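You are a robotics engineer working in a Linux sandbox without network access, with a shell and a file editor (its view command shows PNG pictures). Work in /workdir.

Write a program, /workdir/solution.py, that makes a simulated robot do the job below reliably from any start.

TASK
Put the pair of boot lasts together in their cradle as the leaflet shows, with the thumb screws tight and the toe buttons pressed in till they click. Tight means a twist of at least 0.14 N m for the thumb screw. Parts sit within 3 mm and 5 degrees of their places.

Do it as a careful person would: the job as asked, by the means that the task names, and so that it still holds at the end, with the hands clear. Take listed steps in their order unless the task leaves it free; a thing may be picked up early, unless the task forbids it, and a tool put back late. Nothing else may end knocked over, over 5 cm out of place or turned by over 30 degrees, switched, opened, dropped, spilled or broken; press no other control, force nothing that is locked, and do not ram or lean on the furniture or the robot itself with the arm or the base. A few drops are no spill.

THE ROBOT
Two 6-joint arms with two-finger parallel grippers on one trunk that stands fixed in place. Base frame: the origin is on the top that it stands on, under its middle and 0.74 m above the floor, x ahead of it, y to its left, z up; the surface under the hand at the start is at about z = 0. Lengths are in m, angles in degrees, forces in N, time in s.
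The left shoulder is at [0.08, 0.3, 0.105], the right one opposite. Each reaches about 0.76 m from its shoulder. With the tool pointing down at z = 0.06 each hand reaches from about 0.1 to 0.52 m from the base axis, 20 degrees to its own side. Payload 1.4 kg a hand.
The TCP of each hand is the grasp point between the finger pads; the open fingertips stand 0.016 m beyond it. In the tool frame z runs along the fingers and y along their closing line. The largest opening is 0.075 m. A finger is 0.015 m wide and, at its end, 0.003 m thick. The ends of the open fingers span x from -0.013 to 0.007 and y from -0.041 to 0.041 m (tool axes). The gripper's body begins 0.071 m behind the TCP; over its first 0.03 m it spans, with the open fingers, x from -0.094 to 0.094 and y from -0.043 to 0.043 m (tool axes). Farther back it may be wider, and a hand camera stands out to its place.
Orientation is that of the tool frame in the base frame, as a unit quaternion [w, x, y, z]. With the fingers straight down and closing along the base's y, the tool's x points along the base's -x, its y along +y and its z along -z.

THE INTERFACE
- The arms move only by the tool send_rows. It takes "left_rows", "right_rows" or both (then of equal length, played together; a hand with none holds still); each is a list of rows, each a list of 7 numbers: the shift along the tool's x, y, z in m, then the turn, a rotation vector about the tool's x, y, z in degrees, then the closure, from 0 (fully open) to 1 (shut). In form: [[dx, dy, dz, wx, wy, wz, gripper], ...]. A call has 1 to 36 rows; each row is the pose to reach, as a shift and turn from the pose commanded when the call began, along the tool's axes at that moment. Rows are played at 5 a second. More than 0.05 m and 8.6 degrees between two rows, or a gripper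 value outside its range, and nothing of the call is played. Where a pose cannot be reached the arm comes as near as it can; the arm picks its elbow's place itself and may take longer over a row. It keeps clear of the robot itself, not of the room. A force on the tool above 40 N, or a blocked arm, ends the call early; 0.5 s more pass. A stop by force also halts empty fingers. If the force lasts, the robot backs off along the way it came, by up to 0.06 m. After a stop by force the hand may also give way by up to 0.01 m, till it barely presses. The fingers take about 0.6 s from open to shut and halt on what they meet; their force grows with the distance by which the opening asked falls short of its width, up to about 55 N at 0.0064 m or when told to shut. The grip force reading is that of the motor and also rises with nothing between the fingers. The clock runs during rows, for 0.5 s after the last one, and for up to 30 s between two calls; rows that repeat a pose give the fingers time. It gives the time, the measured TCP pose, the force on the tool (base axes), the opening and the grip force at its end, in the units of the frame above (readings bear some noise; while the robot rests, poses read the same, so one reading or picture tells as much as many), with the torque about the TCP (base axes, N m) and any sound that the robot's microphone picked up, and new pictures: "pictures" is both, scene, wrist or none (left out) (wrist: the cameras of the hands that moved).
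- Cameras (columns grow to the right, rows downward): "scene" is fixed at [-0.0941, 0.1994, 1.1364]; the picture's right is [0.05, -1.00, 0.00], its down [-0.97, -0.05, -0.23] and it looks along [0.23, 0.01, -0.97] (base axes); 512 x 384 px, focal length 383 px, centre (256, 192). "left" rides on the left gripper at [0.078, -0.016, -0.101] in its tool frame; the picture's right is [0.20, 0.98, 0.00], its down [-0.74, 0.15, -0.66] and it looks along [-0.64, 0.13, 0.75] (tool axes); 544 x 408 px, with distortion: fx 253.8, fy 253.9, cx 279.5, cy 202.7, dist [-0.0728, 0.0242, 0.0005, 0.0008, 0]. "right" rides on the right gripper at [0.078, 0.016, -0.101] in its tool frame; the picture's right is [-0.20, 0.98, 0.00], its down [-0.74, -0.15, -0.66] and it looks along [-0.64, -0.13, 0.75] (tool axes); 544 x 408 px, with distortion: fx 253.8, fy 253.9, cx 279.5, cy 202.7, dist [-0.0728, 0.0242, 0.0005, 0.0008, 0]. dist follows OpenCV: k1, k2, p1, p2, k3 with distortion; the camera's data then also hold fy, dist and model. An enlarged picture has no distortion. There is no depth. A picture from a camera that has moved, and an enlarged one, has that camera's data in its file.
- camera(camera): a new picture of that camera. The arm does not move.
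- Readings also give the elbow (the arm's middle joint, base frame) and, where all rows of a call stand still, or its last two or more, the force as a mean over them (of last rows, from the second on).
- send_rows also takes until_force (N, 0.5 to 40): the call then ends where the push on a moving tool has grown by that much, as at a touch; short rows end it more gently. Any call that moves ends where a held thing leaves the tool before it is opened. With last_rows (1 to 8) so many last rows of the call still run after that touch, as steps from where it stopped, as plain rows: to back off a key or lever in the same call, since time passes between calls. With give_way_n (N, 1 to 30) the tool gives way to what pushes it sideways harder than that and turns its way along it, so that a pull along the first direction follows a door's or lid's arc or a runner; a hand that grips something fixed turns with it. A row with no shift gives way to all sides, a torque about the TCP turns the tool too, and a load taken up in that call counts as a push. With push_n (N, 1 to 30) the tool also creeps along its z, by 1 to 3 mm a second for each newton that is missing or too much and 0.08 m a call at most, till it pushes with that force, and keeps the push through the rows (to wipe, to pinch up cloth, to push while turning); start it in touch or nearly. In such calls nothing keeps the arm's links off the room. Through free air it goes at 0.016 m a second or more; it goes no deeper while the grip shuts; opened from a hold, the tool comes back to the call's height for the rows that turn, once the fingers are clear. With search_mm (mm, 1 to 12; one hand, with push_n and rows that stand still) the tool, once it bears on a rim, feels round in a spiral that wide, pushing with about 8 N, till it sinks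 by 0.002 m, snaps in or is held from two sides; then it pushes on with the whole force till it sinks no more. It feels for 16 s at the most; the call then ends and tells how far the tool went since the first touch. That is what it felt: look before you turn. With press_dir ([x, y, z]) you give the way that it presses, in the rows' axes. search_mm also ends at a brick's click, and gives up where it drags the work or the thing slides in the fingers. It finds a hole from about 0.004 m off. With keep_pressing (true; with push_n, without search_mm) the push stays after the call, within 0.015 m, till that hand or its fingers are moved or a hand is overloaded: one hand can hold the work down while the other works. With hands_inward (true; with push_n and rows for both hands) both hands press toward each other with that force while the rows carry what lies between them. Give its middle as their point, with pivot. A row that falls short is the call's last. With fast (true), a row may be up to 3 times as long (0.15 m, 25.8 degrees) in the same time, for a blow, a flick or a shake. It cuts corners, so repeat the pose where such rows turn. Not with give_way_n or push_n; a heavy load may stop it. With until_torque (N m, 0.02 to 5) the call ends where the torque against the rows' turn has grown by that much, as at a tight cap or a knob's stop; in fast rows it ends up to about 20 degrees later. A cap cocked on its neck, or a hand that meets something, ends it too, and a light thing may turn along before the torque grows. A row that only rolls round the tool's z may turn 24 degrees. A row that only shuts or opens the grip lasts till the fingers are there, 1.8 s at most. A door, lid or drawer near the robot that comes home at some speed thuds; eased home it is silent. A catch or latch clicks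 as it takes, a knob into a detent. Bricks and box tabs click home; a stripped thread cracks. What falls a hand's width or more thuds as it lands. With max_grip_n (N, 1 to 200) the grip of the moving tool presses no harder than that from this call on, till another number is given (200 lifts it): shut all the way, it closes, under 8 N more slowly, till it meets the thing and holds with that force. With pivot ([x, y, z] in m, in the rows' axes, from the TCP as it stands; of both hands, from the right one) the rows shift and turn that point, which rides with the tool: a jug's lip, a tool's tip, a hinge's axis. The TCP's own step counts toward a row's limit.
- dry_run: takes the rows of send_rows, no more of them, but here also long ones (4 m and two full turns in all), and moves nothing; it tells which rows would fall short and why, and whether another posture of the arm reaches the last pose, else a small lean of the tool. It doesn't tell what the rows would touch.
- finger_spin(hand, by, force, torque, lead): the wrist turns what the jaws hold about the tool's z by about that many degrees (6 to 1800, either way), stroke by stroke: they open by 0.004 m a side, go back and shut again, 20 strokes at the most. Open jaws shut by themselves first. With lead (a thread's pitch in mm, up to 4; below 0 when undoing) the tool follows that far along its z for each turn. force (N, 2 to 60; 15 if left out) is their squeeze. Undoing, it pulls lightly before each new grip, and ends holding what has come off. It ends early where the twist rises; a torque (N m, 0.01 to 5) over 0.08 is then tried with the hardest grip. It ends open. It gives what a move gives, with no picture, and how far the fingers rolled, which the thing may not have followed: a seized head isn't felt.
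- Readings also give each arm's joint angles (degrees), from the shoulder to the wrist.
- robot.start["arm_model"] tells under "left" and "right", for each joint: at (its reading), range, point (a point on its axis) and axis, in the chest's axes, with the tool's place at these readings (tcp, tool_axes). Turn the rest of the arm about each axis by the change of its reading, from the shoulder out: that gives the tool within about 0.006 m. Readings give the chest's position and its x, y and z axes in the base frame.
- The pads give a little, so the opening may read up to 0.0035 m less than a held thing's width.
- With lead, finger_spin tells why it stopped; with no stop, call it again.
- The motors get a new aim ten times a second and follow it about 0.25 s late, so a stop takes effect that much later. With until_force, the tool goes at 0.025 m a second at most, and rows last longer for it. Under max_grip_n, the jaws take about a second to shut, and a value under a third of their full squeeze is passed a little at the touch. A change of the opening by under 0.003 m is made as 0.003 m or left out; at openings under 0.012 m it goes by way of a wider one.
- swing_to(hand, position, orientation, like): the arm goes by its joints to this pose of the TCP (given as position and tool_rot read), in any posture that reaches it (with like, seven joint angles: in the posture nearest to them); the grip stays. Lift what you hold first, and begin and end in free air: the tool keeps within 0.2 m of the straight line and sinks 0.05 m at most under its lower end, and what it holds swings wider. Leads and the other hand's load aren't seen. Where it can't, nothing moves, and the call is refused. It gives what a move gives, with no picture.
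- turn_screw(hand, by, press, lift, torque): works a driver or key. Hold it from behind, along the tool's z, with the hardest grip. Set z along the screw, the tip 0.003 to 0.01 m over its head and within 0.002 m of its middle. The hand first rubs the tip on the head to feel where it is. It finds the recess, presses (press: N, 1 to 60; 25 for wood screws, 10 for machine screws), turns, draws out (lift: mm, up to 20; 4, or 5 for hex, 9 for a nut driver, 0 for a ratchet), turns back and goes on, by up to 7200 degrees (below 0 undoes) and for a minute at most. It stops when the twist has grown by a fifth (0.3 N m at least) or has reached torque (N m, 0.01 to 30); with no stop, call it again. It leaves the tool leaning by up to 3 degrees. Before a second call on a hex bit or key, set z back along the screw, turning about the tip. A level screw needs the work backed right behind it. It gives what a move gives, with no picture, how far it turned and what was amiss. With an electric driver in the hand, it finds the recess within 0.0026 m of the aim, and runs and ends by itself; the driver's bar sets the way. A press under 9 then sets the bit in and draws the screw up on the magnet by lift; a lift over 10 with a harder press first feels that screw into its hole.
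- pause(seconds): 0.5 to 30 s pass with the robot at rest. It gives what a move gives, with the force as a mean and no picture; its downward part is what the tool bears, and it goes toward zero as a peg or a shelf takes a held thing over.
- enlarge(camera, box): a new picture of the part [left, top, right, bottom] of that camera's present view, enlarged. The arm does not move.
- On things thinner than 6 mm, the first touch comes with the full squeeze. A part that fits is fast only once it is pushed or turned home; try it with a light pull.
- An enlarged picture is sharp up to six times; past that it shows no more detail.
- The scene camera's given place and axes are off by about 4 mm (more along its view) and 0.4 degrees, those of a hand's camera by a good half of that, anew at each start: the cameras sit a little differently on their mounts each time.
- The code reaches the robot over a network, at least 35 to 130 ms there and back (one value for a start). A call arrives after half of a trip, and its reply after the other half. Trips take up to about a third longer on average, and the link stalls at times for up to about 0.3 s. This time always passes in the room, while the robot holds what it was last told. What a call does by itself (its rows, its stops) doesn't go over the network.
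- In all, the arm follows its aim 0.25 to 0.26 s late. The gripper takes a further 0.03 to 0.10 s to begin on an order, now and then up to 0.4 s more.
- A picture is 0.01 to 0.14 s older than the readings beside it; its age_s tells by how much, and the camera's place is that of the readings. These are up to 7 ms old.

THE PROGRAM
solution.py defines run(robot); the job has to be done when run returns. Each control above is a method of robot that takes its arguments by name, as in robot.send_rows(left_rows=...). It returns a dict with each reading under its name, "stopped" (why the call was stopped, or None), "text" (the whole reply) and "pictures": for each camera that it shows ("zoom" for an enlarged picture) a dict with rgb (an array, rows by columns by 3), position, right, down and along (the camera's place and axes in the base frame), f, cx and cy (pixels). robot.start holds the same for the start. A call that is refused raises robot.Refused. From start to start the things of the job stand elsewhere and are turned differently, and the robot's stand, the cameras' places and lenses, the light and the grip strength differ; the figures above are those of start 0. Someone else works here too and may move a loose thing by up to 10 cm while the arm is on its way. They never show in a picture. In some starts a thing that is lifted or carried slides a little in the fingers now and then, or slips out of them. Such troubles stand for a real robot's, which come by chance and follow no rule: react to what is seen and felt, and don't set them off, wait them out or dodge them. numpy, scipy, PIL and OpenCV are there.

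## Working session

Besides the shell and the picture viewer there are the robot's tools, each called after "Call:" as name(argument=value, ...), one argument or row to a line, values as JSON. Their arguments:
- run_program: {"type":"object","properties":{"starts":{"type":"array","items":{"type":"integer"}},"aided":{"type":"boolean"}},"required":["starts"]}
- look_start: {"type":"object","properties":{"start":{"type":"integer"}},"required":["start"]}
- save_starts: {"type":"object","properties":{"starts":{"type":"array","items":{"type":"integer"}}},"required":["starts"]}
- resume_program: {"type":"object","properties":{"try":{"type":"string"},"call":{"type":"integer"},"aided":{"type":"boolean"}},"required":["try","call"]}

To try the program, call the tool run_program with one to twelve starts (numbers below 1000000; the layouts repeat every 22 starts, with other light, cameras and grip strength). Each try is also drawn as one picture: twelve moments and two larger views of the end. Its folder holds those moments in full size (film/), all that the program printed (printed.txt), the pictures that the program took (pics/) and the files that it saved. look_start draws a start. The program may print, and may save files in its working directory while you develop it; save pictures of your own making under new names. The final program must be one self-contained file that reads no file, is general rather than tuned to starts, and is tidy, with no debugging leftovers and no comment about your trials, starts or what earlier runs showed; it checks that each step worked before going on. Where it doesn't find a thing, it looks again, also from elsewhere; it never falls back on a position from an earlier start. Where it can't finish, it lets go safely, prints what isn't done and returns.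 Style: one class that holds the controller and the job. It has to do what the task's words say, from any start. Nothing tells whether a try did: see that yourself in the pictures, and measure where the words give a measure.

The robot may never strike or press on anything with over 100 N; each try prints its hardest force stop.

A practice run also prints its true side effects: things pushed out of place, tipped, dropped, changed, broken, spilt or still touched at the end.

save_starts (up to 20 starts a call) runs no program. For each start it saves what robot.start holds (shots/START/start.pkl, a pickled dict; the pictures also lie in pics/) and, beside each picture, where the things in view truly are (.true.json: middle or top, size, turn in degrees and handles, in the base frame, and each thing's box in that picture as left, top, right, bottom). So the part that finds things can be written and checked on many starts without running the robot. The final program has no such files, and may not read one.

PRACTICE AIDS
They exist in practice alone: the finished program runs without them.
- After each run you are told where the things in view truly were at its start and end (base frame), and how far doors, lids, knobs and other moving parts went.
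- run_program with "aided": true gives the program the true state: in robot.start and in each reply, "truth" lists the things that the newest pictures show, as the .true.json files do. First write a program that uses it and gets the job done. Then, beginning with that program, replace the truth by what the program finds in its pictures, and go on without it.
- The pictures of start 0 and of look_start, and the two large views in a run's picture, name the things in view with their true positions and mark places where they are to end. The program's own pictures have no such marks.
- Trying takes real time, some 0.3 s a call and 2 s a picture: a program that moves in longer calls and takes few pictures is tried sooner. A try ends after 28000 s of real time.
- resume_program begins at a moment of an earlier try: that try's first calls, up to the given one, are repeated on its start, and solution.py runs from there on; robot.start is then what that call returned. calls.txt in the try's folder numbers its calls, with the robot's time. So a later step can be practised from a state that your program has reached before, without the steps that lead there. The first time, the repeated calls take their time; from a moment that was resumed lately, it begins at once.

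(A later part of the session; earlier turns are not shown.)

```bash
cd /workdir; cat src/h_handle.py
```

```text
    # ------------------------------------------------------------------------------- taking and leaving

    def inspect(self, arm, part, others=(), marks=np.zeros((0, 3))):
        """Measure a part closely, together with other things and marks near it; false if it doesn't show."""
        def enlarged():
            points = np.r_[apply(self.world_pose(part), part.shape.sparse), marks]
            close = self.zoom(view, points) if part.kind in PROFILES else None
            return close is not None and part.name in self.track(close, [part, *others])

        view = self.observe(arm)
        seen = part.pose is not None and (enlarged() or part.name in view.seen)
        if not seen and part.pose is not None:
            if part.holder and part.kind != 'button':
                self.unsettle(part, 10)
            fit = self.measure(view, part, 3 if part.holder else 7, 7)
            seen = self.convincing(view, part, fit) and fit.share > 0.5
            if seen:
                self.loosen(part, 5, 1 if part.holder and part.kind == 'button' else 7)
                self.absorb(view, part, fit)
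                enlarged()
        return seen and part.pose is not None

    def miss(self, arm, goal, points):
        """How far points given in the tool frame are from where the goal puts them; height counts for less."""
        return norm((apply(self.tool(arm), points) - apply(goal, points)) * [1, 1, 0.6]).max()

    def settle(self, arm, goal, points, tolerance, tries=3):
        """Steer to a pose, and again till the readings tell that the points have got there."""
        for _ in range(tries):
            if self.miss(arm, goal, points) > tolerance and not self.steer(arm, goal):
                return False
        return self.miss(arm, goal, points) < 5 * MM

    def reach(self, arm, goal, then):
        """Travel to a tool pose, leaning where the arm needs that, if the tool can go on from there to another."""
        postures = self.postures(arm, blend(self.leaned(arm, goal[None])[0], then, np.linspace(0, 1, 5)))
        return self.travel(arm, postures[0], onward=postures[1:])

    def withdraw(self, arm, back=0.0, up=0.0):
        """Move the tool back along its fingers or straight up by so many millimetres."""
        goal = shift(0, 0, up * MM) @ self.tool(arm) @ shift(0, 0, -back * MM)
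        return self.steer(arm, self.leaned(arm, goal[None]), 0.07, 0.4)

    def shun(self, arm, tool):
        """Keep later plans away from a tool pose that has failed."""
        arm.barred += [q for q in self.postures(arm, tool[None]) if np.isfinite(q).all()]

    def lose(self, part):
        """Give up what was known of a part's place, except where to begin the search."""
        if part.pose is not None:
            part.last_seen = self.world_pose(part)[:3, 3]
        if part.holder:
            part.holder.held = None
        part.pose, part.holder, part.seated, part.done, self.views = None, None, False, False, []

    def snagged(self, arm):
        """Whether a fingertip has come down on a thing that the map shows close by; that spot is then avoided."""
        tips = apply(self.tool(arm), grid([1.5 * MM], np.multiply((1, -1), arm.opening / 2 + 2 * MM), [16 * MM]))
        distances = cKDTree(self.clutter_points()[:, :2]).query(tips[:, :2])[0]
        if arm.load < LIGHT_TOUCH or distances.min() > 0.025 or self.daring == DARING[-1]:
            return False
        self.log('snagged', arm.load, tips[distances.argmin()] / MM, distances / MM)
        self.snags += list(tips[distances.argmin()] + circle(0, 0, 0, 3) * MM)
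        return True

    def approach(self, arm, part, grasp, hold):
        """Bring the fingers by sight to a grasp on a part; false if they can't or the part isn't where it was."""
        thought = part.pose
        self.set_opening(arm, min(arm.opening, hold.opening * MM))
        if not self.reach(arm, part.pose @ grasp @ shift(0, 0, -hold.back * MM), part.pose @ grasp):
            self.shun(arm, thought @ grasp)
            return False
        self.set_opening(arm, hold.opening * MM)
        if not part.seated:
            self.loosen(part, (1.5, 1.5, 0.2), (0.1, 0.1, 2))
        seen = self.inspect(arm, part) or part.seated and part.kind == 'button'
        if not seen and part.pose is not None and self.withdraw(arm, up=LIFT):
            seen = self.inspect(arm, part)
            self.withdraw(arm, up=-LIFT * seen)
        if not seen:
            self.shun(arm, thought @ grasp)
            self.lose(part)
            return False
        if norm(apply(part.pose, part.shape.sparse) - apply(thought, part.shape.sparse)).max() > 0.008:
            return False
        if self.steer(arm, self.leaned(arm, (part.pose @ grasp @ shift(0, 0, -0.02))[None])):
            self.inspect(arm, part)
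            tolerance = (1.5 if part.kind in BLOCKS else 0.9) * MM
            there = part.pose is not None and self.settle(arm, part.pose @ grasp, np.array([[0, 0, 0.014]]), tolerance)
            if not self.snagged(arm) and there:
                return True
        self.shun(arm, thought @ grasp)
        self.withdraw(arm, hold.back)
        return False

    def pick(self, arm, part, grasp, hold):
        """Take a part and lift it; false if the fingers didn't get it."""
        if not self.approach(arm, part, grasp, hold):
            return False
        held = inverse(self.tool(arm)) @ part.pose
        self.set_opening(arm, 0.0)
        self.log('closed', part.name, arm.opening, to_twist(grasp @ held))
        if arm.opening < (EMPTY if part.kind in BLOCKS else 0.6 * hold.width * MM):
            self.set_opening(arm, hold.opening * MM)
            self.withdraw(arm, hold.back)
            self.lose(part)
            return False
        if part.kind in PROFILES and hold.across:
            squared = from_twist(np.r_[0, 0, 0, np.cross([0, held[1, 2], 0], held[:3, 2])]) @ held
            self.put(part, pose(squared[:3, :3], held[:3, 3] * [1, 0, 1]), (1.2, 0.4, 1.2), (1, 2, 1), arm)
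        else:
            self.put(part, held, 2, 2.5, arm)
        arm.held, arm.hold, part.seated, self.latched = part, hold, False, False
        self.withdraw(arm, up=LIFT)
        return self.still_held(arm)

    def still_held(self, arm):
        """Whether the fingers still feel the part that they took; if not, it has to be found again."""
        if arm.held and arm.opening < EMPTY:
            self.log('slipped', arm.held.name, self.world_pose(arm.held)[:3, 3])
            self.lose(arm.held)
        return arm.held is not None

    def let_go(self, arm):
        """Ease off, open the fingers round the held part and draw them back.

        If a rim hems them in they rise first, and a finger that lies under the part slides out level.
        """
        part, shut = arm.held, arm.opening
        place = self.world_pose(part)
        self.steer(arm, self.tool(arm), learn=0)
        self.set_opening(arm, arm.hold.opening * MM)
        for _ in range(4):
            if arm.opening < min(shut + 5 * MM, (arm.hold.opening - 2) * MM):
                self.log('hemmed', arm.opening)
                self.set_opening(arm, 0.0)
                self.steer(arm, shift(0, 0, 2 * MM) @ self.tool(arm), learn=0)
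                self.set_opening(arm, arm.hold.opening * MM)
        arm.held = None
        self.put(part, place, 1.5, 2)
        tool = self.tool(arm)
        if part.kind in BLOCKS and abs(tool[2, 1]) > 0.7:
            self.steer(arm, shift(*-0.04 * unit(tool[:3, 2] * [1, 1, 0])) @ tool, learn=0)
        self.withdraw(arm, arm.hold.back, 6 * (part.kind in PROFILES))

    def carry(self, arm, goals, above, costs):
        """Carry the held part over the cheapest of some poses that can be reached; gives its index or None."""
        for _ in range(6):
            if not self.still_held(arm):
                break
            for self.daring in [daring for daring in DARING if daring >= self.daring]:
                self.clutter = None
                prices = costs(self.room(arm), inverse(arm.held.pose)[None])[:, 0]
                if np.isfinite(prices).any():
                    break
            else:
                break
            tool = goals[prices.argmin()] @ inverse(arm.held.pose)
            if self.reach(arm, shift(*above) @ tool, tool):
                return prices.argmin()
            if self.still_held(arm):
                self.shun(arm, tool)
        return None

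    def set_down(self, arm, part, leaving):
        """Leave the held part on the table, at whichever of some places is best."""
        spins = spins_of(part, leaving.places[:200], 7.5)
        poses, dislikes = spins.reshape(-1, 4, 4), np.repeat(leaving.costs[:200], spins.shape[1])[:, None]
        chosen = self.carry(arm, poses, (0, 0, LIFT * MM),
                            lambda room, grasps: self.table_costs(arm, room, arm.hold, poses, grasps) + dislikes)
        if chosen is None:
            return
        place = poses[chosen]
        self.unsettle(part, 3)
        self.inspect(arm, part)
        for height in (7, 0.5):
            if self.still_held(arm):
                self.steer(arm, shift(0, 0, height * MM) @ place @ inverse(part.pose), learn=0.6 * (height > 1))
        if self.still_held(arm):
            self.let_go(arm)
            level_place = shift(*part.pose[:2, 3], place[2, 3]) @ pose(place[:3, :3])
            self.put(part, level_place, (2, 2, 0.3), (0.2, 0.2, 3) if part.kind in BLOCKS else (1, 1, 8))
            stays = np.allclose(leaving.places, leaving.rests) and (part.kind in PROFILES or place[2, 2] > 0.99)
            if not stays or not self.inspect(arm, part):
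                self.lose(part)
                self.observe(arm)

    # ------------------------------------------------------------------------------- fitting

    def beneath(self, part):
        """The cradle and the seated blocks of the last that a part belongs to."""
        return [self.cradle] + [other for other in self.parts if other.seated and other.side == part.side
                                and other.kind in BLOCKS and other is not part]

    def insert(self, arm, part):
        """Carry the held part to its seat, aim it by sight, lower it in and let go; false if it hasn't gone in."""
        handling, attitudes = HANDLING[part.kind], attitudes_of(part)[0]

        def goal(offset):
            return self.seat(part) @ shift(*(offset + aside) * MM) @ attitudes[chosen] @ inverse(part.pose)

        low, aside = np.add(handling.stages[-1], (0, 0, handling.slack)) * MM, np.zeros(3)
        chosen = self.carry(arm, self.seat(part) @ shift(*low) @ attitudes,
                            self.seat(part)[:3, :3] @ (np.multiply(handling.approach[0], MM) - low),
                            lambda room, grasps: self.seating_costs(arm, room, part, grasps))
        if chosen is None:
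            return False
        for attempt in range(7):
            aside = (attempt > 1) * 1.2 * turn(Z, 100 * attempt - 110)[:3, 0]
            self.unsettle(part, 6 if attempt and part.kind != 'button' else 1.5)
            if not self.aim(arm, part, goal, handling.approach[1:] * (attempt == 0) + handling.approach[-1:] * 2):
                break
            if self.lower(arm, part, goal, feel=attempt > 0 and part.kind == 'button'):
                self.let_go(arm)
                return True
            if not self.still_held(arm) or not self.steer(arm, goal(handling.approach[-1]), learn=0):
                break
        if self.still_held(arm):
            self.shun(arm, goal(handling.stages[-1]))
            self.steer(arm, self.leaned(arm, goal(handling.approach[0])[None]))
        return False

    def aim(self, arm, part, goal, offsets):
        """Bring the held part by sight to these offsets from its seat; false if it is lost or the arm falls short."""
        handling, bottom = HANDLING[part.kind], part.shape.sparse[:, 2].min()
        foot = part.shape.sparse[part.shape.sparse[:, 2] < bottom + 0.005]
        mouth = circle(0, 0, bottom / MM + handling.depth, 14) * MM
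        self.loosen_last(part.side, (0.6, 0.6, 0.1), (0.1, 0.1, 0.3))
        for block in self.beneath(part)[1:]:
            if block.kind in (handling.by[0], handling.toward[0]):
                self.loosen(block, (0.3, 0.3, 0.05), (0.05, 0.05, 0.2))
        for offset in offsets:
            if self.still_held(arm):
                seen = self.inspect(arm, part, self.beneath(part), apply(self.seat(part), mouth))
            if not self.still_held(arm):
                return False
            self.log('aim', part.name, seen, round(self.miss(arm, goal(offset), apply(part.pose, foot)) / MM, 1), [n[0] + n.split()[-1][0] for n in self.views[-1].seen] if self.views else '')
            if not self.settle(arm, goal(offset), apply(part.pose, foot), 0.7 * MM):
                return False
        return self.still_held(arm)

    def lower(self, arm, part, goal, feel):
        """Lower the held part stage by stage, feeling round for the hole if need be; false where it stays above."""
        handling = HANDLING[part.kind]

        def lag(lead=0.0):
            heights = np.stack([self.tool(arm), goal(offset)]) @ part.pose @ [lead, 0, 0, 1]
            return (heights[0, 2] - heights[1, 2]) / MM + min(offset[2], 0) - 25 * lead

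        for offset in handling.stages:
            self.steer(arm, goal(offset), 0.025, 0)
            if self.still_held(arm) and handling.slack < lag() < handling.slack + 3.5:
                self.steer(arm, goal(np.subtract(offset, (0, 0, lag() + 1))), 0.025, 0)
            if feel and self.still_held(arm) and lag() > handling.slack:
                self.log('feel')
                self.push_down(arm, 8, 5, search_mm=3)
                if self.still_held(arm):
                    self.steer(arm, goal(offset), 0.025, 0)
            entering = part.kind == 'heel' and offset is handling.stages[1]
            if entering and self.still_held(arm):
                self.unsettle(part, 3)
                self.inspect(arm, part, self.beneath(part))
            if not self.still_held(arm):
                return False
            self.log('stage', offset, to_twist(inverse(self.seat(part)) @ self.world_pose(part)) / np.r_[[MM] * 3, [DEGREE] * 3])
            if lag(0.06 * entering) > handling.slack:
                return False
        return True

    def push_down(self, arm, force, rows, **options):
        """Press straight down with a force, and ease off again."""
        reply = self.send(arm, np.stack([arm.command] * rows), push_n=force, press_dir=(-arm.command[2, :3]).tolist(),
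                          **options)
        self.log('pushed', force, reply.get('heard'), self.tool(arm)[:3, 3] / MM, reply[arm.name + '_wrist_force'])
        self.resync(arm)
        return reply

    def check_button(self, arm, button, too_high=False):
        """Look how a button lies in its socket: upright, which gets the benefit of the doubt, leaning or overturned."""
        self.loosen_last(button.side, (1.5, 1.5, 0.2), (0.1, 0.1, 0.5))
        self.put(button, self.seat(button), 1, 2)
        view = self.photograph(arm)
        self.track(view, self.beneath(button))
        close = self.zoom(view, apply(self.seat(button), 1.6 * button.shape.sparse))
        if close:
            self.track(close, self.beneath(button)[1:2])
        askew = np.stack([shift(out * MM, 0, up * MM) @ turn(Y, tilt) for out, up, tilt in BUTTON_ASKEW])
        askew = np.concatenate(turn(Z, np.arange(0, 360, 30))[:, None] @ askew)
        places = self.seat(button) @ np.r_[turn(X, [0, 180]), askew]
        fits = [self.try_at(close or view, button, place, 1, 4 if index else 1.5) for index, place in enumerate(places)]
        scores = np.array([(fit.matched - 0.3).sum() / np.sqrt(fit.count) if fit else -9 for fit in fits])
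        self.log('lean', scores[:2], scores[2::2].max(), scores[3::2].max())
        scores[0] += -np.inf if too_high else 1.5
        self.put(button, places[scores.argmax()], 1, 3)
        button.seated = scores.argmax() == 0

    def in_seat(self, part):
        off, block = inverse(self.seat(part)) @ part.pose, part.kind in BLOCKS
        return (norm(off[:2, 3]) < 3 * MM and off[2, 3] < (2.5 + 1.5 * HANDLING[part.kind].proud + (not block)) * MM
                and off[2, 2] > np.cos((2.5 if block else 12) * DEGREE))

    def check_seated(self, arm, part):
        """Look, if need be from a second place, whether a part that was let go lies in its seat."""
        if part.kind == 'button':
            return self.check_button(arm, part)
        released = self.seat(part) if part.pose is None else part.pose
        for again in (False, True):
            if again and not self.withdraw(arm, up=LIFT):
                break
            if part.kind in PROFILES:
                self.put(part, self.seat(part) @ shift(0, 0, HANDLING[part.kind].proud * MM), (0.7, 0.7, 3), 2)
            else:
                part.seated = flush = part.kind == 'instep'
                self.put(part, level(released, self.seat(part)[2, 3]), 0.8 if flush else 1.5, 0.4 if flush else 1.2)
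            seen = self.inspect(arm, part, self.beneath(part))
            self.log('seated?', part.name, seen and to_twist(inverse(self.seat(part)) @ part.pose) / np.r_[[MM] * 3, [DEGREE] * 3])
            part.seated = seen and self.in_seat(part)
            if part.seated:
                break
        if not seen:
            self.lose(part)
        elif part.seated and part.kind in BLOCKS:
            self.put(part, level(part.pose, self.seat(part)[2, 3]), (0.7, 0.7, 0.2), (0.15, 0.15, 0.7))

    # ------------------------------------------------------------------------------- fastening

    def stances(self, part, spot, leans, hold):
        """Grasps round a seated part that have it at a spot in the tool frame: by arm, lean and clockwise heading."""
        self.put(part, pose(position=part.pose[:3, 3]), (0.7, 0.7, 1), 1)
        grasps = turn(Z, np.arange(0, -360, -10)) @ DOWN @ turn(Y, leans)[:, None] @ shift(*np.negative(spot) * MM)
        costs = [self.stance_costs(arm, self.room(arm, without=part, parked=True), part.pose @ grasps, hold, 0, 0)
                 + 0.7 * (arm is not self.busy) for arm in self.arms]
        return grasps, np.array(costs) + np.abs(leans)[:, None] / 15

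    def stands_proud(self, arm, part):
        """By how many millimetres a seated turned part is seen to stand above its final place; NaN if unseen."""
        self.put(part, self.seat(part) @ shift(0, 0, HANDLING[part.kind].proud / 2 * MM), (0.7, 0.7, 2), 1.5)
        if not self.inspect(arm, part, self.beneath(part)):
            return np.nan
        self.log('proud', part.name, (part.pose[:3, 3] - self.seat(part)[:3, 3]) / MM)
        return (part.pose[2, 3] - self.seat(part)[2, 3]) / MM

    def widest_sweep(self, screw, hold):
        """The arm that can turn a seated screw farthest in one stroke and the grasps along that stroke, or None."""
        grasps, costs = self.stances(screw, (1, 0, 13), np.array([0, -8, 8, -16, 16, -24, 24]), hold)
        headings = (np.arange(36)[:, None] + np.arange(23)) % 36
        worst = np.maximum.accumulate(costs[:, :, headings], -1)
        merits = np.log(np.arange(23) + 0.01) - 0.15 * worst
        arm, lean, first, steps = np.unravel_index(merits.argmax(), merits.shape)
        return (self.arms[arm], grasps[lean, headings[first, :steps + 1]]) if steps >= 4 else None

    def swivel(self, arm, screw, grasps, speed, sink=0.0, **options):
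        """Turn the hand about a screw through a series of grasps, going down by so much on the way."""
        if len(grasps) < 2:
            return {'complete': True, 'stopped': None}
        tools = shift(0, 0, np.linspace(0, -sink, len(grasps))) @ pose(position=screw.pose[:3, 3]) @ grasps
        postures = self.postures(arm, tools)
        if np.isnan(postures).any():
            return {'complete': False, 'stopped': None}
        return self.follow(arm, [postures], speed, 0 if options else 0.6, **options)

    def turn_down(self, arm, screw, grasps, hold):
        """Turn a screw stroke by stroke: quickly and lightly till it binds, then twice slowly up to the twist."""
        here, bound, turned, pads = len(grasps) // 2, 0, 0, np.array([[0, 0, 0.013]])
        while turned < 3000:
            firm = bound or turned > 2200
            first = max(0, here - 5) if firm else 0
            if not self.swivel(arm, screw, grasps[first:here + 1][::-1], 0.2)['complete']:
                return False
            if turned < 500 or firm:
                self.loosen(screw, (0.3, 0.3, 0.5), 0.1)
                self.inspect(arm, screw, self.beneath(screw))
            self.settle(arm, pose(position=screw.pose[:3, 3]) @ grasps[first], pads, 1.5 * MM)
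            self.set_opening(arm, 0.0, max_grip_n=200 if firm else 15)
            gripped, stroke = arm.opening > 0.015, grasps[first:first + 6] if firm else grasps
            reply = gripped and self.swivel(arm, screw, stroke, 0.01 if firm else 0.2, len(stroke) * PITCH / 20 * MM,
                                            until_torque=TWIST if firm else 0.08)
            here = norm(rotation_vector(inverse(pose(position=screw.pose[:3, 3]) @ grasps) @ self.tool(arm))).argmin()
            self.log('stroke', firm, turned, here - first, arm.opening, reply and (reply['stopped'], reply[arm.name + '_wrist_torque'], reply[arm.name + '_wrist_force']), (self.tool(arm) @ [0, 0, 0.013, 1] - screw.pose[:, 3])[:3] / MM, (screw.pose - self.seat(screw))[2, 3] / MM)
            self.set_opening(arm, hold.opening * MM, max_grip_n=200)
            held_back = gripped and 'torque' in (reply['stopped'] or '')
            if not held_back and not (gripped and reply['complete']):
                return False
            bound, turned = held_back * (max(bound, firm) + 1), turned + 10 * max(here - first, 3)
            if bound == 3:
                return True
            sunk = screw.pose[2, 3] - (here - first) * PITCH / 36 * MM
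            screw.pose[2, 3] = max(sunk, self.seat(screw)[2, 3])
        return False

    def tighten(self, screw):
        """Turn a seated screw down by its head; true if it has stood the twist and its head is seen to be down."""
        hold = Record(opening=32, back=35)
        sweep = self.widest_sweep(screw, hold)
        if sweep is None:
            return False
        arm, grasps = sweep
        self.employ(arm)
        self.log('over', screw.name, arm.name, len(grasps))
        if not screw.seated or not self.approach(arm, screw, grasps[len(grasps) // 2], hold):
            return False
        tight = self.turn_down(arm, screw, grasps, hold)
        self.withdraw(arm, hold.back)
        return not self.stands_proud(arm, screw) > 3 and tight

    def press(self, button):
        """Press a seated button with the shut fingertips, harder each time, till it clicks."""
        hold = Record(opening=0, back=35)
        grasps, costs = self.stances(button, (1.5, 0, 25), np.array([0, -8, 8, -16, 16, -24, 24]), hold)
        arm, *best = np.unravel_index(costs.argmin(), costs.shape)
        arm, grasp = self.arms[arm], grasps[tuple(best)]
        if self.latched or np.isinf(costs.min()):
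            return self.latched
        self.employ(arm)
        self.log('over', button.name, arm.name, costs.min())
        if not button.seated or not self.approach(arm, button, grasp, hold):
            return False
        for force in PUSHES:
            if not self.latched:
                self.push_down(arm, force, 12)
        proud = (self.tool(arm) @ inverse(grasp) - self.seat(button))[2, 3] / MM
        self.log('pressed', self.latched, proud)
        self.withdraw(arm, hold.back)
        if not self.latched and proud < -8:
            self.lose(button)
        elif not self.latched:
            self.check_button(arm, button, too_high=proud > 2)
        return self.latched
```

```bash
cd /workdir; cat src/i_job.py src/c_wgrasp.py; cat dev/rec.py dev/x8.py dev/lib.py dev/ed.py
```

```text
    # ------------------------------------------------------------------------------- the job

    def find(self, part):
        """Search for a missing part, first round where it was last seen."""
        distances = norm(PLACES[:, :2] - (self.cradle.pose[:3, 3] if part.last_seen is None else part.last_seen)[:2])
        self.unsearched = np.maximum(self.unsearched, ramp(distances, 0.2, 0.12) * (part.last_seen is not None))
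        self.dismissed = []
        likely = ramp(distances, 0.65, 0.45) if part.last_seen is None else 0.02 + ramp(distances, 0.2, 0.1)
        self.search(likely, lambda: part.pose is not None)
        return part.pose is not None

    def look_round(self, part):
        """Look from close by at whatever seems to hem a part in."""
        spot = part.pose[:3, 3].copy()
        near = norm(CELLS[..., :2] - spot[:2]) < 0.13
        arm = min(self.arms, key=lambda arm: norm(shoulder(arm.side) - spot) + 0.1 * (arm is not self.busy))
        self.employ(arm)
        self.scan(arm, layers(ROOM_LEVELS)[:, near].reshape(-1, 3), lambda: 0.02 + ~self.clear[:, near].ravel(), 4,
                  around=spot)

    def next_move(self, part, aside):
        """Plan a move. If none is good, look closer, and then allow for the map making small things too tall."""
        self.clutter, self.daring = None, 0.0
        move = self.plan(part, aside)
        if move is None or move.cost > 14:
            self.look_round(part)
            for self.daring in DARING:
                self.clutter = None
                move = self.plan(part, aside) if part.pose is not None else None
                if move and move.cost < HOPELESS:
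                    break
        if move and (move.arm is not self.busy or move.arm.sightings < 2):
            self.employ(move.arm)
            move = self.plan(part, aside) if part.pose is not None else None
        return move

    def carry_out(self, move, part):
        """Make one move with a part: to its seat if that can be done, else to a better place on the table."""
        arm = move.arm
        self.employ(arm)
        source, inserted = part.pose, False
        if source is not None and self.pick(arm, part, move.grasp, move.hold):
            self.inspect(arm, part)
            self.log('in hand', to_twist(move.grasp @ part.pose) / np.r_[[MM] * 3, [DEGREE] * 3])
            if move.leaving:
                self.set_down(arm, part, move.leaving)
            else:
                inserted = self.insert(arm, part)
        if inserted or part.pose is None and part.kind != 'instep' and norm(
                (part.last_seen - self.seat(part)[:3, 3])[:2]) < 10 * MM:
            self.check_seated(arm, part)
        self.put_away(arm)
        if self.still_held(arm):
            self.set_down(arm, part, Record(places=source[None], rests=source[None], costs=[0]))

    def put_away(self, arm):
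        """Set down on clear table whatever a hand still holds."""
        for height in (0, 4, 10):
            for leaving in self.leavings(arm.held) if self.still_held(arm) else []:
                leaving.places = shift(0, 0, height * MM) @ leaving.places
                self.set_down(arm, arm.held, leaving)
                if not self.still_held(arm):
                    return
                arm.barred = []

    def in_the_way(self, part):
        """Whether a small part lies on the cradle, or so near it that the lasts would hem it in."""
        outside = (np.abs(apply(inverse(self.cradle.pose) @ part.pose, part.shape.points)[:, :2]) - PLATE * MM).max(1)
        if part.kind in BLOCKS or part.seated or outside.min() > 0.06:
            return False
        rooms = [self.room(arm, without=part, parked=True, later=True) for arm in self.arms]
        return outside.min() < 0.005 or all(self.takes(arm, room, part, part.holds[0]).costs.min() > 6
                                            for arm, room in zip(self.arms, rooms))

    def bring(self, part, there, aside=False):
        """Move a part till it is there, finding it again whenever it is lost."""
        patience = 5 if aside else 12
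        if part.endwise:
            self.lose(part)
        while not part.holder and (part.pose is not None or self.find(part)):
            if there():
                return True
            move = self.next_move(part, aside) if patience > 0 else None
            self.log('move', part.name, move and (move.arm.name, round(move.cost, 1), move.leaving and round(np.arccos(move.leaving.places[0, 2, 2]) / DEGREE), move.hold.opening, self.daring))
            if move:
                self.carry_out(move, part)
            elif part.pose is not None or patience <= 0:
                break
            patience -= 6 if move and move.cost > HOPELESS else 1
        return False

    def complete(self, part):
        """Seat a part, after clearing the cradle for it, and fasten it if it is a screw or a button."""
        self.latched = False
        for _ in range(3):
            for arm in self.arms:
                arm.barred, self.snags = [], []
                self.put_away(arm)
            if any(arm.held for arm in self.arms):
                return
            for other in self.parts if part.kind in BLOCKS else []:
                if other.pose is not None and self.in_the_way(other):
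                    self.bring(other, lambda: not self.in_the_way(other), aside=True)
            for _ in range(3):
                if part.done or not self.bring(part, lambda: part.seated):
                    break
                part.done = {'screw': self.tighten, 'button': self.press}.get(part.kind, bool)(part)
            if part.done or part.pose is None:
                return

    def begin(self):
        """Raise the arms and look the table over; false if there is no cradle."""
        for arm in self.arms:
            self.wake(arm)
        if not self.find_cradle():
            return False
        self.search(ramp(np.abs(PLACES[:, 1] - self.cradle.pose[1, 3]), 0.65, 0.45),
                    lambda: not self.missing(COLOURS), 1)
        self.surveyed = True
        return True

    def review(self):
        """Look the work over once more: a last that has left its pocket counts as not done."""
        for side in SIDES.values():
            self.loosen_last(side, (8, 3, 2), 1)
        marks = np.concatenate([apply(self.seat(part), part.shape.sparse[:12]) for part in self.parts])
        self.scan(self.busy, marks, lambda: np.ones(len(marks)), 3)
        for fore in self.pair('fore'):
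            self.log('review', fore.name, fore.seated and (fore.pose - self.seat(fore))[:3, 3] / MM)
            if fore.seated and norm((fore.pose - self.seat(fore))[:3, 3]) > 6 * MM:
                fore.seated = fore.done = False

    def assemble(self):
        """Go through the leaflet's steps; a part waits till the blocks under it are in."""
        for index, part in enumerate(self.parts):
            under = [other for other in self.parts[:index] if other.side == part.side and other.kind in BLOCKS]
            if not part.done and all(other.done for other in under):
                try:
                    self.complete(part)
                except self.robot.Refused:
                    self.resync(self.busy)
                self.log('DONE' if part.done else 'FAILED', part.name)

    def finish(self):
        """Let go of anything that is still held, as low as it will go, and take the hands clear."""
        for arm in self.arms:
            self.put_away(arm)
            if self.still_held(arm):
                height = apply(self.world_pose(arm.held), arm.held.shape.points)[:, 2].min()
                self.steer(arm, shift(0, 0, -height) @ self.tool(arm), learn=0, until_force=6)
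                self.let_go(arm)
        for arm in self.arms:
            self.park(arm)

    def work(self):
        if self.begin():
            for _ in range(2):
                self.assemble()
            self.review()
        self.finish()
        undone = [f'{part.name} ({"not fastened" if part.seated else "not in place"})'
                  for part in self.parts if not part.done]
        print('Not done: ' + ', '.join(undone) if undone else 'Both lasts are assembled in the cradle.')


def run(robot):
    LastAssembler(robot).work()


# ------------------------------------------------------------------------------------------ grasps and fits

# For each kind of part, in millimetres. 'by' and 'toward' name a thing and a distance from the heel: these give the
# seat its place and its heading. 'approach' leads, in the seat's frame, to where the part is aimed, and 'stages'
# lead on to where it is let go; there it may stay 'slack' too high. 'depth' is how far it goes in, 'proud' how
# far it stands out till it is fastened and 'back' where the hand is clear of it.
HANDLING = {
    'fore': Record(by=('cradle', 220), toward=('cradle', 126), approach=((-1.5, 0, 45), (-1.5, 0, 11)),
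                   stages=((-1.5, 0, 3), (1.5, 0, -2)), slack=2.5, depth=7, proud=0, back=55),
    'heel': Record(by=('fore', 126), toward=('cradle', 20), approach=((-2.5, 0, 78), (-2.5, 0, 54)),
                   stages=((-2.5, 0, 44), (1, 0, 42), (0.5, 0, 28), (0.3, 0, 11), (0, 0, -2)), slack=2.5, depth=49,
                   proud=0, back=75),
    'instep': Record(by=('fore', 153), toward=('heel', SCREW_HOLE), approach=((12, 0, 58), (6, 0, 17), (1, 0, 15)),
                     stages=((-1, 0, 13), (-0.5, 0, 5), (0, 0, -2)), slack=2.5, depth=10, proud=0, back=55),
    'screw': Record(by=('instep', SCREW_HOLE), toward=('instep', 0), approach=((0, 0, 80), (0, 0, 57)),
                    stages=((0, 0, 47), (0, 0, 36), (0, 0, 24)), slack=2.5, depth=53, proud=5, back=45),
    'thimble': Record(by=('heel', BORE), toward=('heel', 0), approach=((0, 0, 60), (0, 0, 38)),
                      stages=((0, 0, 28), (0, 0, 19), (0, 0, 10)), slack=2.5, depth=34, proud=0, back=45),
    'button': Record(by=('fore', SOCKET), toward=('fore', 0), approach=((0, 0, 40), (0, 0, 13)),
                     stages=((0, 0, -1.5),), slack=4.5, depth=7, proud=0, back=45)}

# How a button can lodge in its socket: how far it then lies off its seat, outward and upward, and how it is tilted.
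BUTTON_ASKEW = ((6.1, 2.6, 43), (-1.3, 0.8, 120))

# Ways to hold a part: its width between the fingers and their opening, in millimetres. For a turned part also the
# height on its axis where they close. Then by how many degrees the hand is turned over from its usual side.
# Only the first way seats a part; the others fetch it from awkward places or set it upright.
HOLDS = {'fore': ((26, 42), (26, 35), (26, 42, 0, 180)),
         'heel': ((54, 75), (54, 68), (54, 75, 0, 180), (50, 64, 0, 90)),
         'instep': ((54, 72), (54, 66), (54, 75, 0, 180), (48, 62, 0, 90)),
         'screw': ((22, 34, 0, 0), (22, 27.5, 0, 0), (6, 14, -16, 0), (6, 14, -28, 0)),
         'thimble': ((21, 33, 0, 0), (21, 26.5, 0, 0), (14, 24, -24, 0)),
         'button': ((14, 24, 2, 0), (14, 19.5, 0, 0), (19, 27, -3.5, 90), (19, 27, -3.5, -90), (7.6, 13, -10.5, 0))}
LIFT = 45

# Ways to leave a part on the table: an axis, its tilt about it when let go and at rest, and how much that is disliked.
LEAVINGS = {'fore': ((Y, 0, 0, 0), (Y, 40, 0, 2), (Y, 62, 0, 4)),
            'heel': ((Y, 0, 0, 0), (X, 20, 0, 1), (X, -20, 0, 1), (X, 29, 0, 2), (X, -29, 0, 2), (Y, 45, 0, 3), (Y, -45, 0, 3)),
            'instep': ((Y, 0, 0, 0), (Y, 35, 0, 1), (Y, -35, 0, 1), (Y, 55, 0, 2), (X, 40, 0, 1), (X, -40, 0, 1)),
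            'screw': ((Y, 82, 82, 0), (Y, 122, 82, 4)), 'thimble': ((Y, 0, 0, 0), (Y, 84, 84, 3), (Y, 122, 84, 5)),
            'button': ((Y, 90, 90, 0), (Y, 0, 0, 3), (Y, 112, 90, 4))}

# Where the blocks are pinched (distance from the heel, height), and where on the pads a turned part is held
# (tool x and z); each with how much it is disliked.
PINCHES = {'fore': ((117, 19, 0), (117, 27, 0.6), (117, 34, 1.5)), 'heel': ((70, 48, 0), (70, 62, 0.7), (70, 78, 1.5)),
           'instep': ((112, 66, 0), (112, 71, 0.4), (112, 78, 1.2))}
PAD_SPOTS = ((0, 7, 0), (0, 10, 0.3), (1, 12, 0.8), (1.5, 14, 1.5), (4, 14, 3), (-1, 14, 3))


def block_grasps(part, twist):
    """Across a block's flanks or its tenon, from above or from below; by its dowel; or from a side by sole and top."""
    def place(along, across, height):
        return shift(*np.subtract((along, across * part.side, height), ORIGINS[part.kind]) * MM)

    if twist == 90:
        for along, across, heading, tilt in grid((102, 110, 126), (-16, -9, 9, 16), (0, 180), np.arange(-45, 46, 7.5)):
            if along > SLOT and part.kind == 'instep':
                break
            yield (place(along, across, ORIGINS[part.kind][2] + 24.5) @ turn(X, -90 * np.sign(across) * part.side)
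                   @ turn(Z, heading) @ DOWN @ turn(Y, tilt) @ shift(0, 0, -8 * MM), abs(across) / 12 + (tilt / 30) ** 2)
        return
    tilts = np.arange(52.5, 300, 7.5) if twist else np.arange(-60, 46, 7.5)
    for along, height, dislike in PINCHES[part.kind]:
        middle = np.mean([flank(along, side, height - 8)[0, 1] for side in (1, -1)]) * (part.kind != 'fore')
        for heading, tilt, roll in grid((0, 180), tilts, [0] if part.kind == 'fore' or twist else (0, -11, 11)):
            yield (place(along, middle, height) @ turn(Z, heading) @ turn(X, roll) @ DOWN @ turn(Y, tilt)
                   @ shift(0, 0, -8 * MM), dislike + (not twist) * (tilt / 30) ** 2 + (roll / 7) ** 2)
    for heading, tilt in grid(np.arange(0, 360, 15), (-15, 0, 15)) if part.kind == 'fore' and not twist else []:
        yield place(*DOWEL, DECK + 5) @ turn(Z, heading) @ DOWN @ turn(Y, tilt) @ shift(-1.5 * MM, 0, -12.5 * MM), 6


def hold_of(part, width, opening, height=0, twist=0):
    """A way to hold a part, with the tool poses in its frame that keep the open hand clear, and their dislikes."""
    found = block_grasps(part, twist) if part.kind in BLOCKS else [
        (shift(0, 0, height * MM) @ turn(X, twist) @ DOWN @ turn(Y, tilt) @ shift(-x * MM, 0, -z * MM), dislike)
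        for tilt in np.arange(-180, 180, 7.5) for x, z, dislike in PAD_SPOTS]
    grasps, dislikes = map(np.array, zip(*found))
    spheres = hand_spheres(0, opening * MM)
    centres = apply(grasps[:, None] @ shift(0, 0, np.arange(0, -0.05, -0.01)), spheres[:, :3])
    gaps = cKDTree(part.shape.points).query(centres)[0] - spheres[:, 3]
    clear = (gaps - 0.06 * norm(spheres[:, :3] - [0, 0, 0.016]).clip(0, 0.05)).min((1, 2)) > 0
    return Record(width=width, opening=opening, back=HANDLING[part.kind].back, across=twist == 0,
                  grasps=grasps[clear], dislikes=dislikes[clear])


def lying(part, attitude, rest):
    """The pose in which a part with that attitude touches the table, on the spot about which it will tip to rest."""
    foot = part.shape.points[[apply(attitude, part.shape.points)[:, 2].argmin()]]
    return shift(*(apply(rest, foot) * [1, 1, 0] - apply(attitude, foot))[0]) @ attitude


def steepness(option, poses):
    """For each grasp: how steeply the hand can come down on a part in one of these poses; 0 if the table is in the way."""
    spheres, tools = hand_spheres(option.arm.side, option.hold.opening * MM), poses[:, None] @ option.hold.grasps
    heights = apply(tools, spheres[:, :3])[..., 2] - spheres[:, 3] - leeway(spheres)
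    return np.max((heights > 0).all(-1) * ramp(tools[..., 2, 2], -0.3, -1), 0)


def spins_of(part, places, step):
    """For each place of a part the poses that it can't be told from, beginning with one whose y is level."""
    if part.kind in BLOCKS:
        return places[:, None]
    first = np.degrees(np.arctan2(places[:, 2, 1], places[:, 2, 0]))
    return places[:, None] @ turn(Z, first[:, None] + np.arange(0, 360, step))


def attitudes_of(part):
    """How a part may be turned as it goes into its seat, and how much each way is disliked; a button may lean."""
    spins, leans = grid([0] if part.kind in BLOCKS else np.arange(0, 360, 15),
                        (0, -7.5, 7.5) if part.kind == 'button' else [0]).T
    tip = shift(0, 0, part.shape.points[:, 2].min())
    return tip @ turn(Z, spins) @ turn(Y, leans) @ inverse(tip), np.abs(leans) / 6


def blindness(part, grasps):
    """How badly the hand's camera would show where a held screw's tip is, or the tenon under a held heel."""
    if part.kind == 'heel':
        tenon = apply(inverse(grasps @ camera_mount(part.side)), np.array([[85, 0, -10]]) * MM)[:, 0]
        return np.maximum(ramp(np.abs(tenon[:, 1] / tenon[:, 2]), 0.7, 1.5), 1.5 * (grasps[:, 0, 0] < 0))
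    sideways = np.degrees(np.arccos(unit(apply(grasps, camera_mount(1)[None, :3, 3])[:, 0])[:, 2]))
    return 4 * (part.kind == 'screw') * (ramp(sideways, 27, 12) + ramp(sideways, 65, 90))


import pickle, time
np.set_printoptions(precision=3,suppress=True,linewidth=170)
class Rec:
    "logs all calls"
    def __init__(s,robot):
        s.r=robot;s.start=robot.start;s.Refused=robot.Refused;s.log=[];s.tag='';s.truth={};s.lines=[];s.base=0;s.limit=2000;s.time=0;s.add('start',{},robot.start)
    def add(s,n,kw,r):
        for th in r.get('truth') or []:
            key=[k for k,t in s.truth.items() if t['name']==th['name'] and (np.linalg.norm(np.subtract(t['centre'],th['centre']))<.01 or th['name'] not in('thumb screw','steel thimble','leaflet','black tread block'))]
            s.truth[key[0] if key else len(s.truth)]=th
        e=dict(r);e['call']=n;e['kw']=kw;e['tag']=s.tag;e.pop('arm_model',None)
        e['pictures']={k:{**p,'rgb':cv2.imencode('.png',p['rgb'])[1]} for k,p in (r.get('pictures') or {}).items()}
        s.log.append(e);s.time=r.get('time',s.time)
    def dry_run(s,**kw):
        r=s.r.dry_run(**kw);s.log.append({'call':'dry_run','kw':{},'pictures':{},'text':r['text']});return r
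    def __getattr__(s,n):
        def f(**kw):
            if s.time>s.limit:raise SystemExit('time limit')
            r=getattr(s.r,n)(**kw);s.add(n,kw,r)
            if (r.get('stopped') or 'out of reach' in r['text']) and 'until_torque' not in kw:s.stops=s.__dict__.get('stops',0)+1;s.stops<6 and print('STOP',len(s.log)-1,s.tag,r.get('stopped'),[l[:150] for l in r['text'].split('\n') if 'reach' in l][:1])
            return r
        return f
    def save(s): pickle.dump((s.log,list(s.truth.values())),open('log.pkl','wb'));open('lines.txt','w').write('\n'.join(s.lines)+'\n')
def run(robot):
    R=Rec(robot)
    try: go(R)
    except SystemExit as e:print(e)
    finally: R.save()
def fmt(a):
    if isinstance(a,np.ndarray):return '['+' '.join('%.1f'%x if abs(a).max()>1.5 else '%.2f'%x if abs(a).max()>.03 else '%.4f'%x for x in a.ravel())+']'
    if isinstance(a,(float,np.floating)):return '%.3g'%a
    if isinstance(a,(tuple,list)):return '('+' '.join(map(fmt,a))+')'
    return str(a)
def attach(J,R,quiet=()):
    def log(*a):
        line='%d %s'%(len(R.log)-1+R.base,' '.join(map(fmt,a)));R.lines.append(line)
    J.log=log;J.robot=R
    def absorb(view,thing,fit,*a):
        R.log[-1].setdefault('fits',[]).append((thing.name,project(view,apply(fit.place,fit.points)).astype(np.float16),fit.matched.astype(np.float16)))
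        LastAssembler.absorb(J,view,thing,fit,*a)
    J.absorb=absorb
def snap(J,R,name):
    lg=J.__dict__.pop('log',None);ab=J.__dict__.pop('absorb');J.robot=None;v,u=J.views,J.unmapped;J.views=J.unmapped=[]
    pickle.dump({k:v for k,v in J.__dict__.items() if not callable(v)},open('J_%d.pkl'%(len(R.log)-1+R.base),'wb'));J.robot=R;J.log=lg;J.absorb=ab;J.views,J.unmapped=v,u;lg('snap',name,'t',round(R.time))
def restore(R,path):
    J=LastAssembler(R);fresh=J.parts;J.__dict__.update(pickle.load(open(path,'rb')));R.base=int(path.split('_')[-1][:-4]);J.views=[];J.unmapped=[]
    for p,f in zip(J.parts,fresh):p.shape,p.holds=f.shape,f.holds;p.cover=J.parts[4+(p.side<0)];p.__dict__.setdefault('last_seen',None);p.__dict__.setdefault('endwise',False)
    for a in J.arms:a.__dict__.setdefault('barred',[]);a.__dict__.setdefault('load',0)
    attach(J,R);return J
def go(R):
    J=LastAssembler(R);attach(J,R)
    complete=J.complete
    def c(p):complete(p);snap(J,R,p.name)
    J.complete=c
    J.work()
import glob,sys,pickle,time,os
sys.path.insert(0,'/workdir')
from tools_montage import montage
_src=''.join(open(f).read() for f in sorted(glob.glob('/workdir/src/[a-w]_*.py')))
open('/workdir/tmp/all_src.py','w').write(_src)
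exec(compile(_src,'/workdir/tmp/all_src.py','exec'))
np.set_printoptions(precision=3,suppress=True,linewidth=170)
class Fake:
    def __init__(s,st): s.start=st
def show(view,fits,sc=1.5,gamma=.8):
    im=cv2.resize((255*(view.rgb[...,::-1]/255.)**gamma).astype(np.uint8),None,fx=sc,fy=sc,interpolation=cv2.INTER_CUBIC)
    for f in fits:
        if f is None:continue
        U=(project(view,apply(f.place,f.points))+.5)*sc-.5
        for u,m in zip(U,f.matched):
            if abs(u).max()<3000:cv2.circle(im,tuple(np.round(u*16).astype(int).tolist()),12,(0,255,255) if m>.4 else (0,0,255),-1,cv2.LINE_AA,4)
        cv2.putText(im,'%.2f'%f.share,tuple(np.median(U,0).astype(int).tolist()),0,.5,(255,0,255),2)
    return im
KINDS={'forepart':'fore','heel part':'heel','instep block':'instep'}
def truth_pose(J,th):
    "-> thing,pose for green parts"
    n=th['name'].split(' ',1)
    if n[-1] not in KINDS:return None,None
    t=[p for p in J.parts if p.name==n[0]+' '+KINDS[n[1]]][0];P=t.shape.points;c=(P.min(0)+P.max(0))/2
    return t,shift(*th['centre'])@turn(Z,th['yaw'])@shift(*-c)
def load(run):
    L,T=pickle.load(open(glob.glob(f'/workdir/runs/{run}*/log.pkl')[0] if '_' not in run else f'/workdir/runs/{run}/log.pkl','rb'))
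    for e in L:
        for p in e['pictures'].values():p['rgb']=cv2.imdecode(p['rgb'],-1)
    return L,T
def report(J,T):
    out=['cradle %s sd %s wall %.3f'%(np.round(J.cradle.pose[:3,3]*1000),np.sqrt(np.diag(J.doubt)[J.cradle.slot[:2]]).round(4)*1000,J.wall)]
    for th in T:
        t,P=truth_pose(J,th)
        if t:out.append(t.name[0]+t.kind[0]+(' MISSING' if t.pose is None else ' %s %.1f'%(np.round((J.world_pose(t)[:3,3]-P[:3,3])*1000).astype(int),rotation_vector(inverse(P)@J.world_pose(t))[2]/DEGREE)))
    for p in J.parts[6:]:
        if p.pose is None:out.append(p.name+' MISSING');continue
        W=J.world_pose(p);z=np.array(PROFILES[p.kind])[:,1];c=apply(W,np.array([[0,0,(z.min()+z.max())/2*MM]]))[0]
        th=min([t for t in T if p.kind in t['name']] or T,key=lambda t:norm(t['centre']-c))
        out.append('%s%s %s tilt %d/%d'%(p.name[0],p.kind[0],np.round((c-th['centre'])*1000).astype(int),np.arccos(W[2,2].clip(-1,1))/DEGREE,th.get('tilt',0)))
    return '; '.join(out)
def mapimg(J,sc=4):
    h=np.logical_and.accumulate(~J.clear).sum(0);im=cv2.applyColorMap((h*50).astype(np.uint8),cv2.COLORMAP_JET)
    c=J.clutter_points();c=c[(c[:,2]>.06)&(c[:,0]<J.far+.25)]
    if len(c):im[footprint(c)]=200
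    im=cv2.resize(im,None,fx=sc,fy=sc,interpolation=0)
    for t in J.known():
        for u in ((apply(J.world_pose(t),t.shape.points)[:,:2]-CELLS[0,0,:2])/CELL*sc+sc/2).astype(int).tolist():cv2.circle(im,u[::-1],0,(60,90,140) if t.kind=='cradle' else (0,255,0) if t.kind in BLOCKS else (255,255,255),-1)
    return np.ascontiguousarray(im[::-1,::-1])
class Replay:
    "feeds logged pictures; a zoom is the logged one if it covers the box's middle, else an upscaled crop"
    def __init__(s,L): s.L=L;s.start=L[0];s.i=0
    def camera(s,camera): return s.L[s.i]
    def enlarge(s,camera,box):
        c=np.add(box[:2],box[2:])/2
        for e in s.L[s.i+1:]:
            if e['call']!='enlarge':break
            b=e['kw']['box']
            if norm(np.add(b[:2],b[2:])/2-c)<.15*(b[2]-b[0]):return e
        p=dict(s.L[s.i]['pictures'][camera]);v=make_view(p);x0,y0,x1,y1=box;k=544/(x1-x0)
        p.pop('dist',0);p['rgb']=cv2.resize(v.rgb[y0:y1,x0:x1],(544,int(round((y1-y0)*k))),interpolation=cv2.INTER_CUBIC);p['f']*=k;p['cx']=(p['cx']-x0)*k;p['cy']=(p['cy']-y0)*k
        return {'pictures':{'zoom':p}}
def replay(L,hook=None,log=None,end=None,prep=None):
    R=Replay(L);J=LastAssembler(R)
    if log:J.log=log
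    if prep:prep(J)
    for i,e in enumerate(L[1:end],1):
        R.i=i
        if 'left_opening' in e:J.note(e)
        elif e['call']=='camera':
            v=J.observe({'scene':J.scene,'left':J.arms[0],'right':J.arms[1]}[e['kw']['camera']]);v.i=i
            if hook:hook(J,v,e)
    return J
def loadJ(path):
    J=LastAssembler(Fake(pickle.load(open('/workdir/shots/0/start.pkl','rb'))));fresh=J.parts;J.__dict__.update(pickle.load(open('/workdir/runs/'+path,'rb')))
    for p,f in zip(J.parts,fresh):p.shape,p.holds=f.shape,f.holds;p.cover=J.parts[4+(p.side<0)];p.__dict__.setdefault('last_seen',None);p.__dict__.setdefault('endwise',False)
    for a in J.arms:a.__dict__.setdefault('barred',[]);a.__dict__.setdefault('load',0)
    return J
def angs(T):return 'tilt %d roll %d'%(np.degrees(np.arctan2(T[2,0],-T[2,2])),np.degrees(np.arcsin(T[2,1])))
def why(J,p,n=6,tools=None,rise=LIFT,arms=None):
    h=p.holds[int(os.environ.get('H',0))];room=J.room((arms or J.arms)[0],without=p,parked=True)
    if tools is None:tools=(spins_of(p,p.pose[None],15)[0][:,None]@h.grasps).reshape(-1,4,4)
    tools=tools[tools[:,2,2]<-.2]
    for arm in arms or J.arms:
        room=J.room(arm,without=p,parked=True);sp=hand_spheres(arm.side,h.opening*MM);needed=.5*MM+.035*np.r_[norm(sp[:,:3]-[0,0,.012]),[.3]*9,-1/70]
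        q=np.stack([J.postures(arm,t) for t in (tools,J.leaned(arm,tools@shift(0,0,-h.back*MM)),J.leaned(arm,shift(0,0,rise*MM)@tools))],1);s=J.within_limits(arm,q)
        ok=np.flatnonzero(s.min(1)>-8)
        if not len(ok):print(arm.name,'unreachable');continue
        g=J.gaps(arm,q[ok].reshape(-1,6),room,sp).reshape(len(ok),3,-1)-needed
        for j in np.argsort(-np.minimum(g.min((1,2))*1000,(s[ok].min(1)-3)))[:n]:
            k,i=np.unravel_index(g[j].argmin(),g[j].shape);c=J.arm_spheres(arm,q[ok[j],k],sp)[0][min(i,len(sp)+8)]
            print(arm.name[0],angs(tools[ok[j]]),q[ok[j],0].round(),'spare',s[ok[j]].round(),'slack %.1f'%(g[j].min()*1000),'way',k,(sp[i]*1000).round() if i<len(sp) else 'link%d'%(i-len(sp)),'at',(c*1000).round(),'vs',(room.tree.data[room.tree.query(c)[1]]*1000).round())
def overlay(e,p):
    if not e.get('fits') or os.environ.get('N'):return p['rgb'][...,::-1].copy()
    im=make_view(p).rgb[...,::-1].copy()
    for n,U,M in e['fits']:
        for u,m in zip(U.astype(float),M):
            if abs(u).max()<3000:cv2.circle(im,tuple(np.round(u*16).astype(int).tolist()),14,(0,255,255) if m>.4 else (255,0,255),-1,cv2.LINE_AA,4)
    return im
def edit(p,*pairs):
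    if isinstance(pairs[0],str):pairs=[pairs]
    p='/workdir/src/'+p if '/' not in p else p
    s=open(p).read()
    for a,b in pairs:
        assert s.count(a)==1,(p,s.count(a),a)
        s=s.replace(a,b)
    open(p,'w').write(s)
def between(p,a,b,new):
    p='/workdir/src/'+p if '/' not in p else p
    s=open(p).read();i=s.index(a);j=s.index(b,i) if b else len(s);open(p,'w').write(s[:i]+new+s[j:])
def append(p,new):
    open('/workdir/src/'+p,'a').write(new)
```

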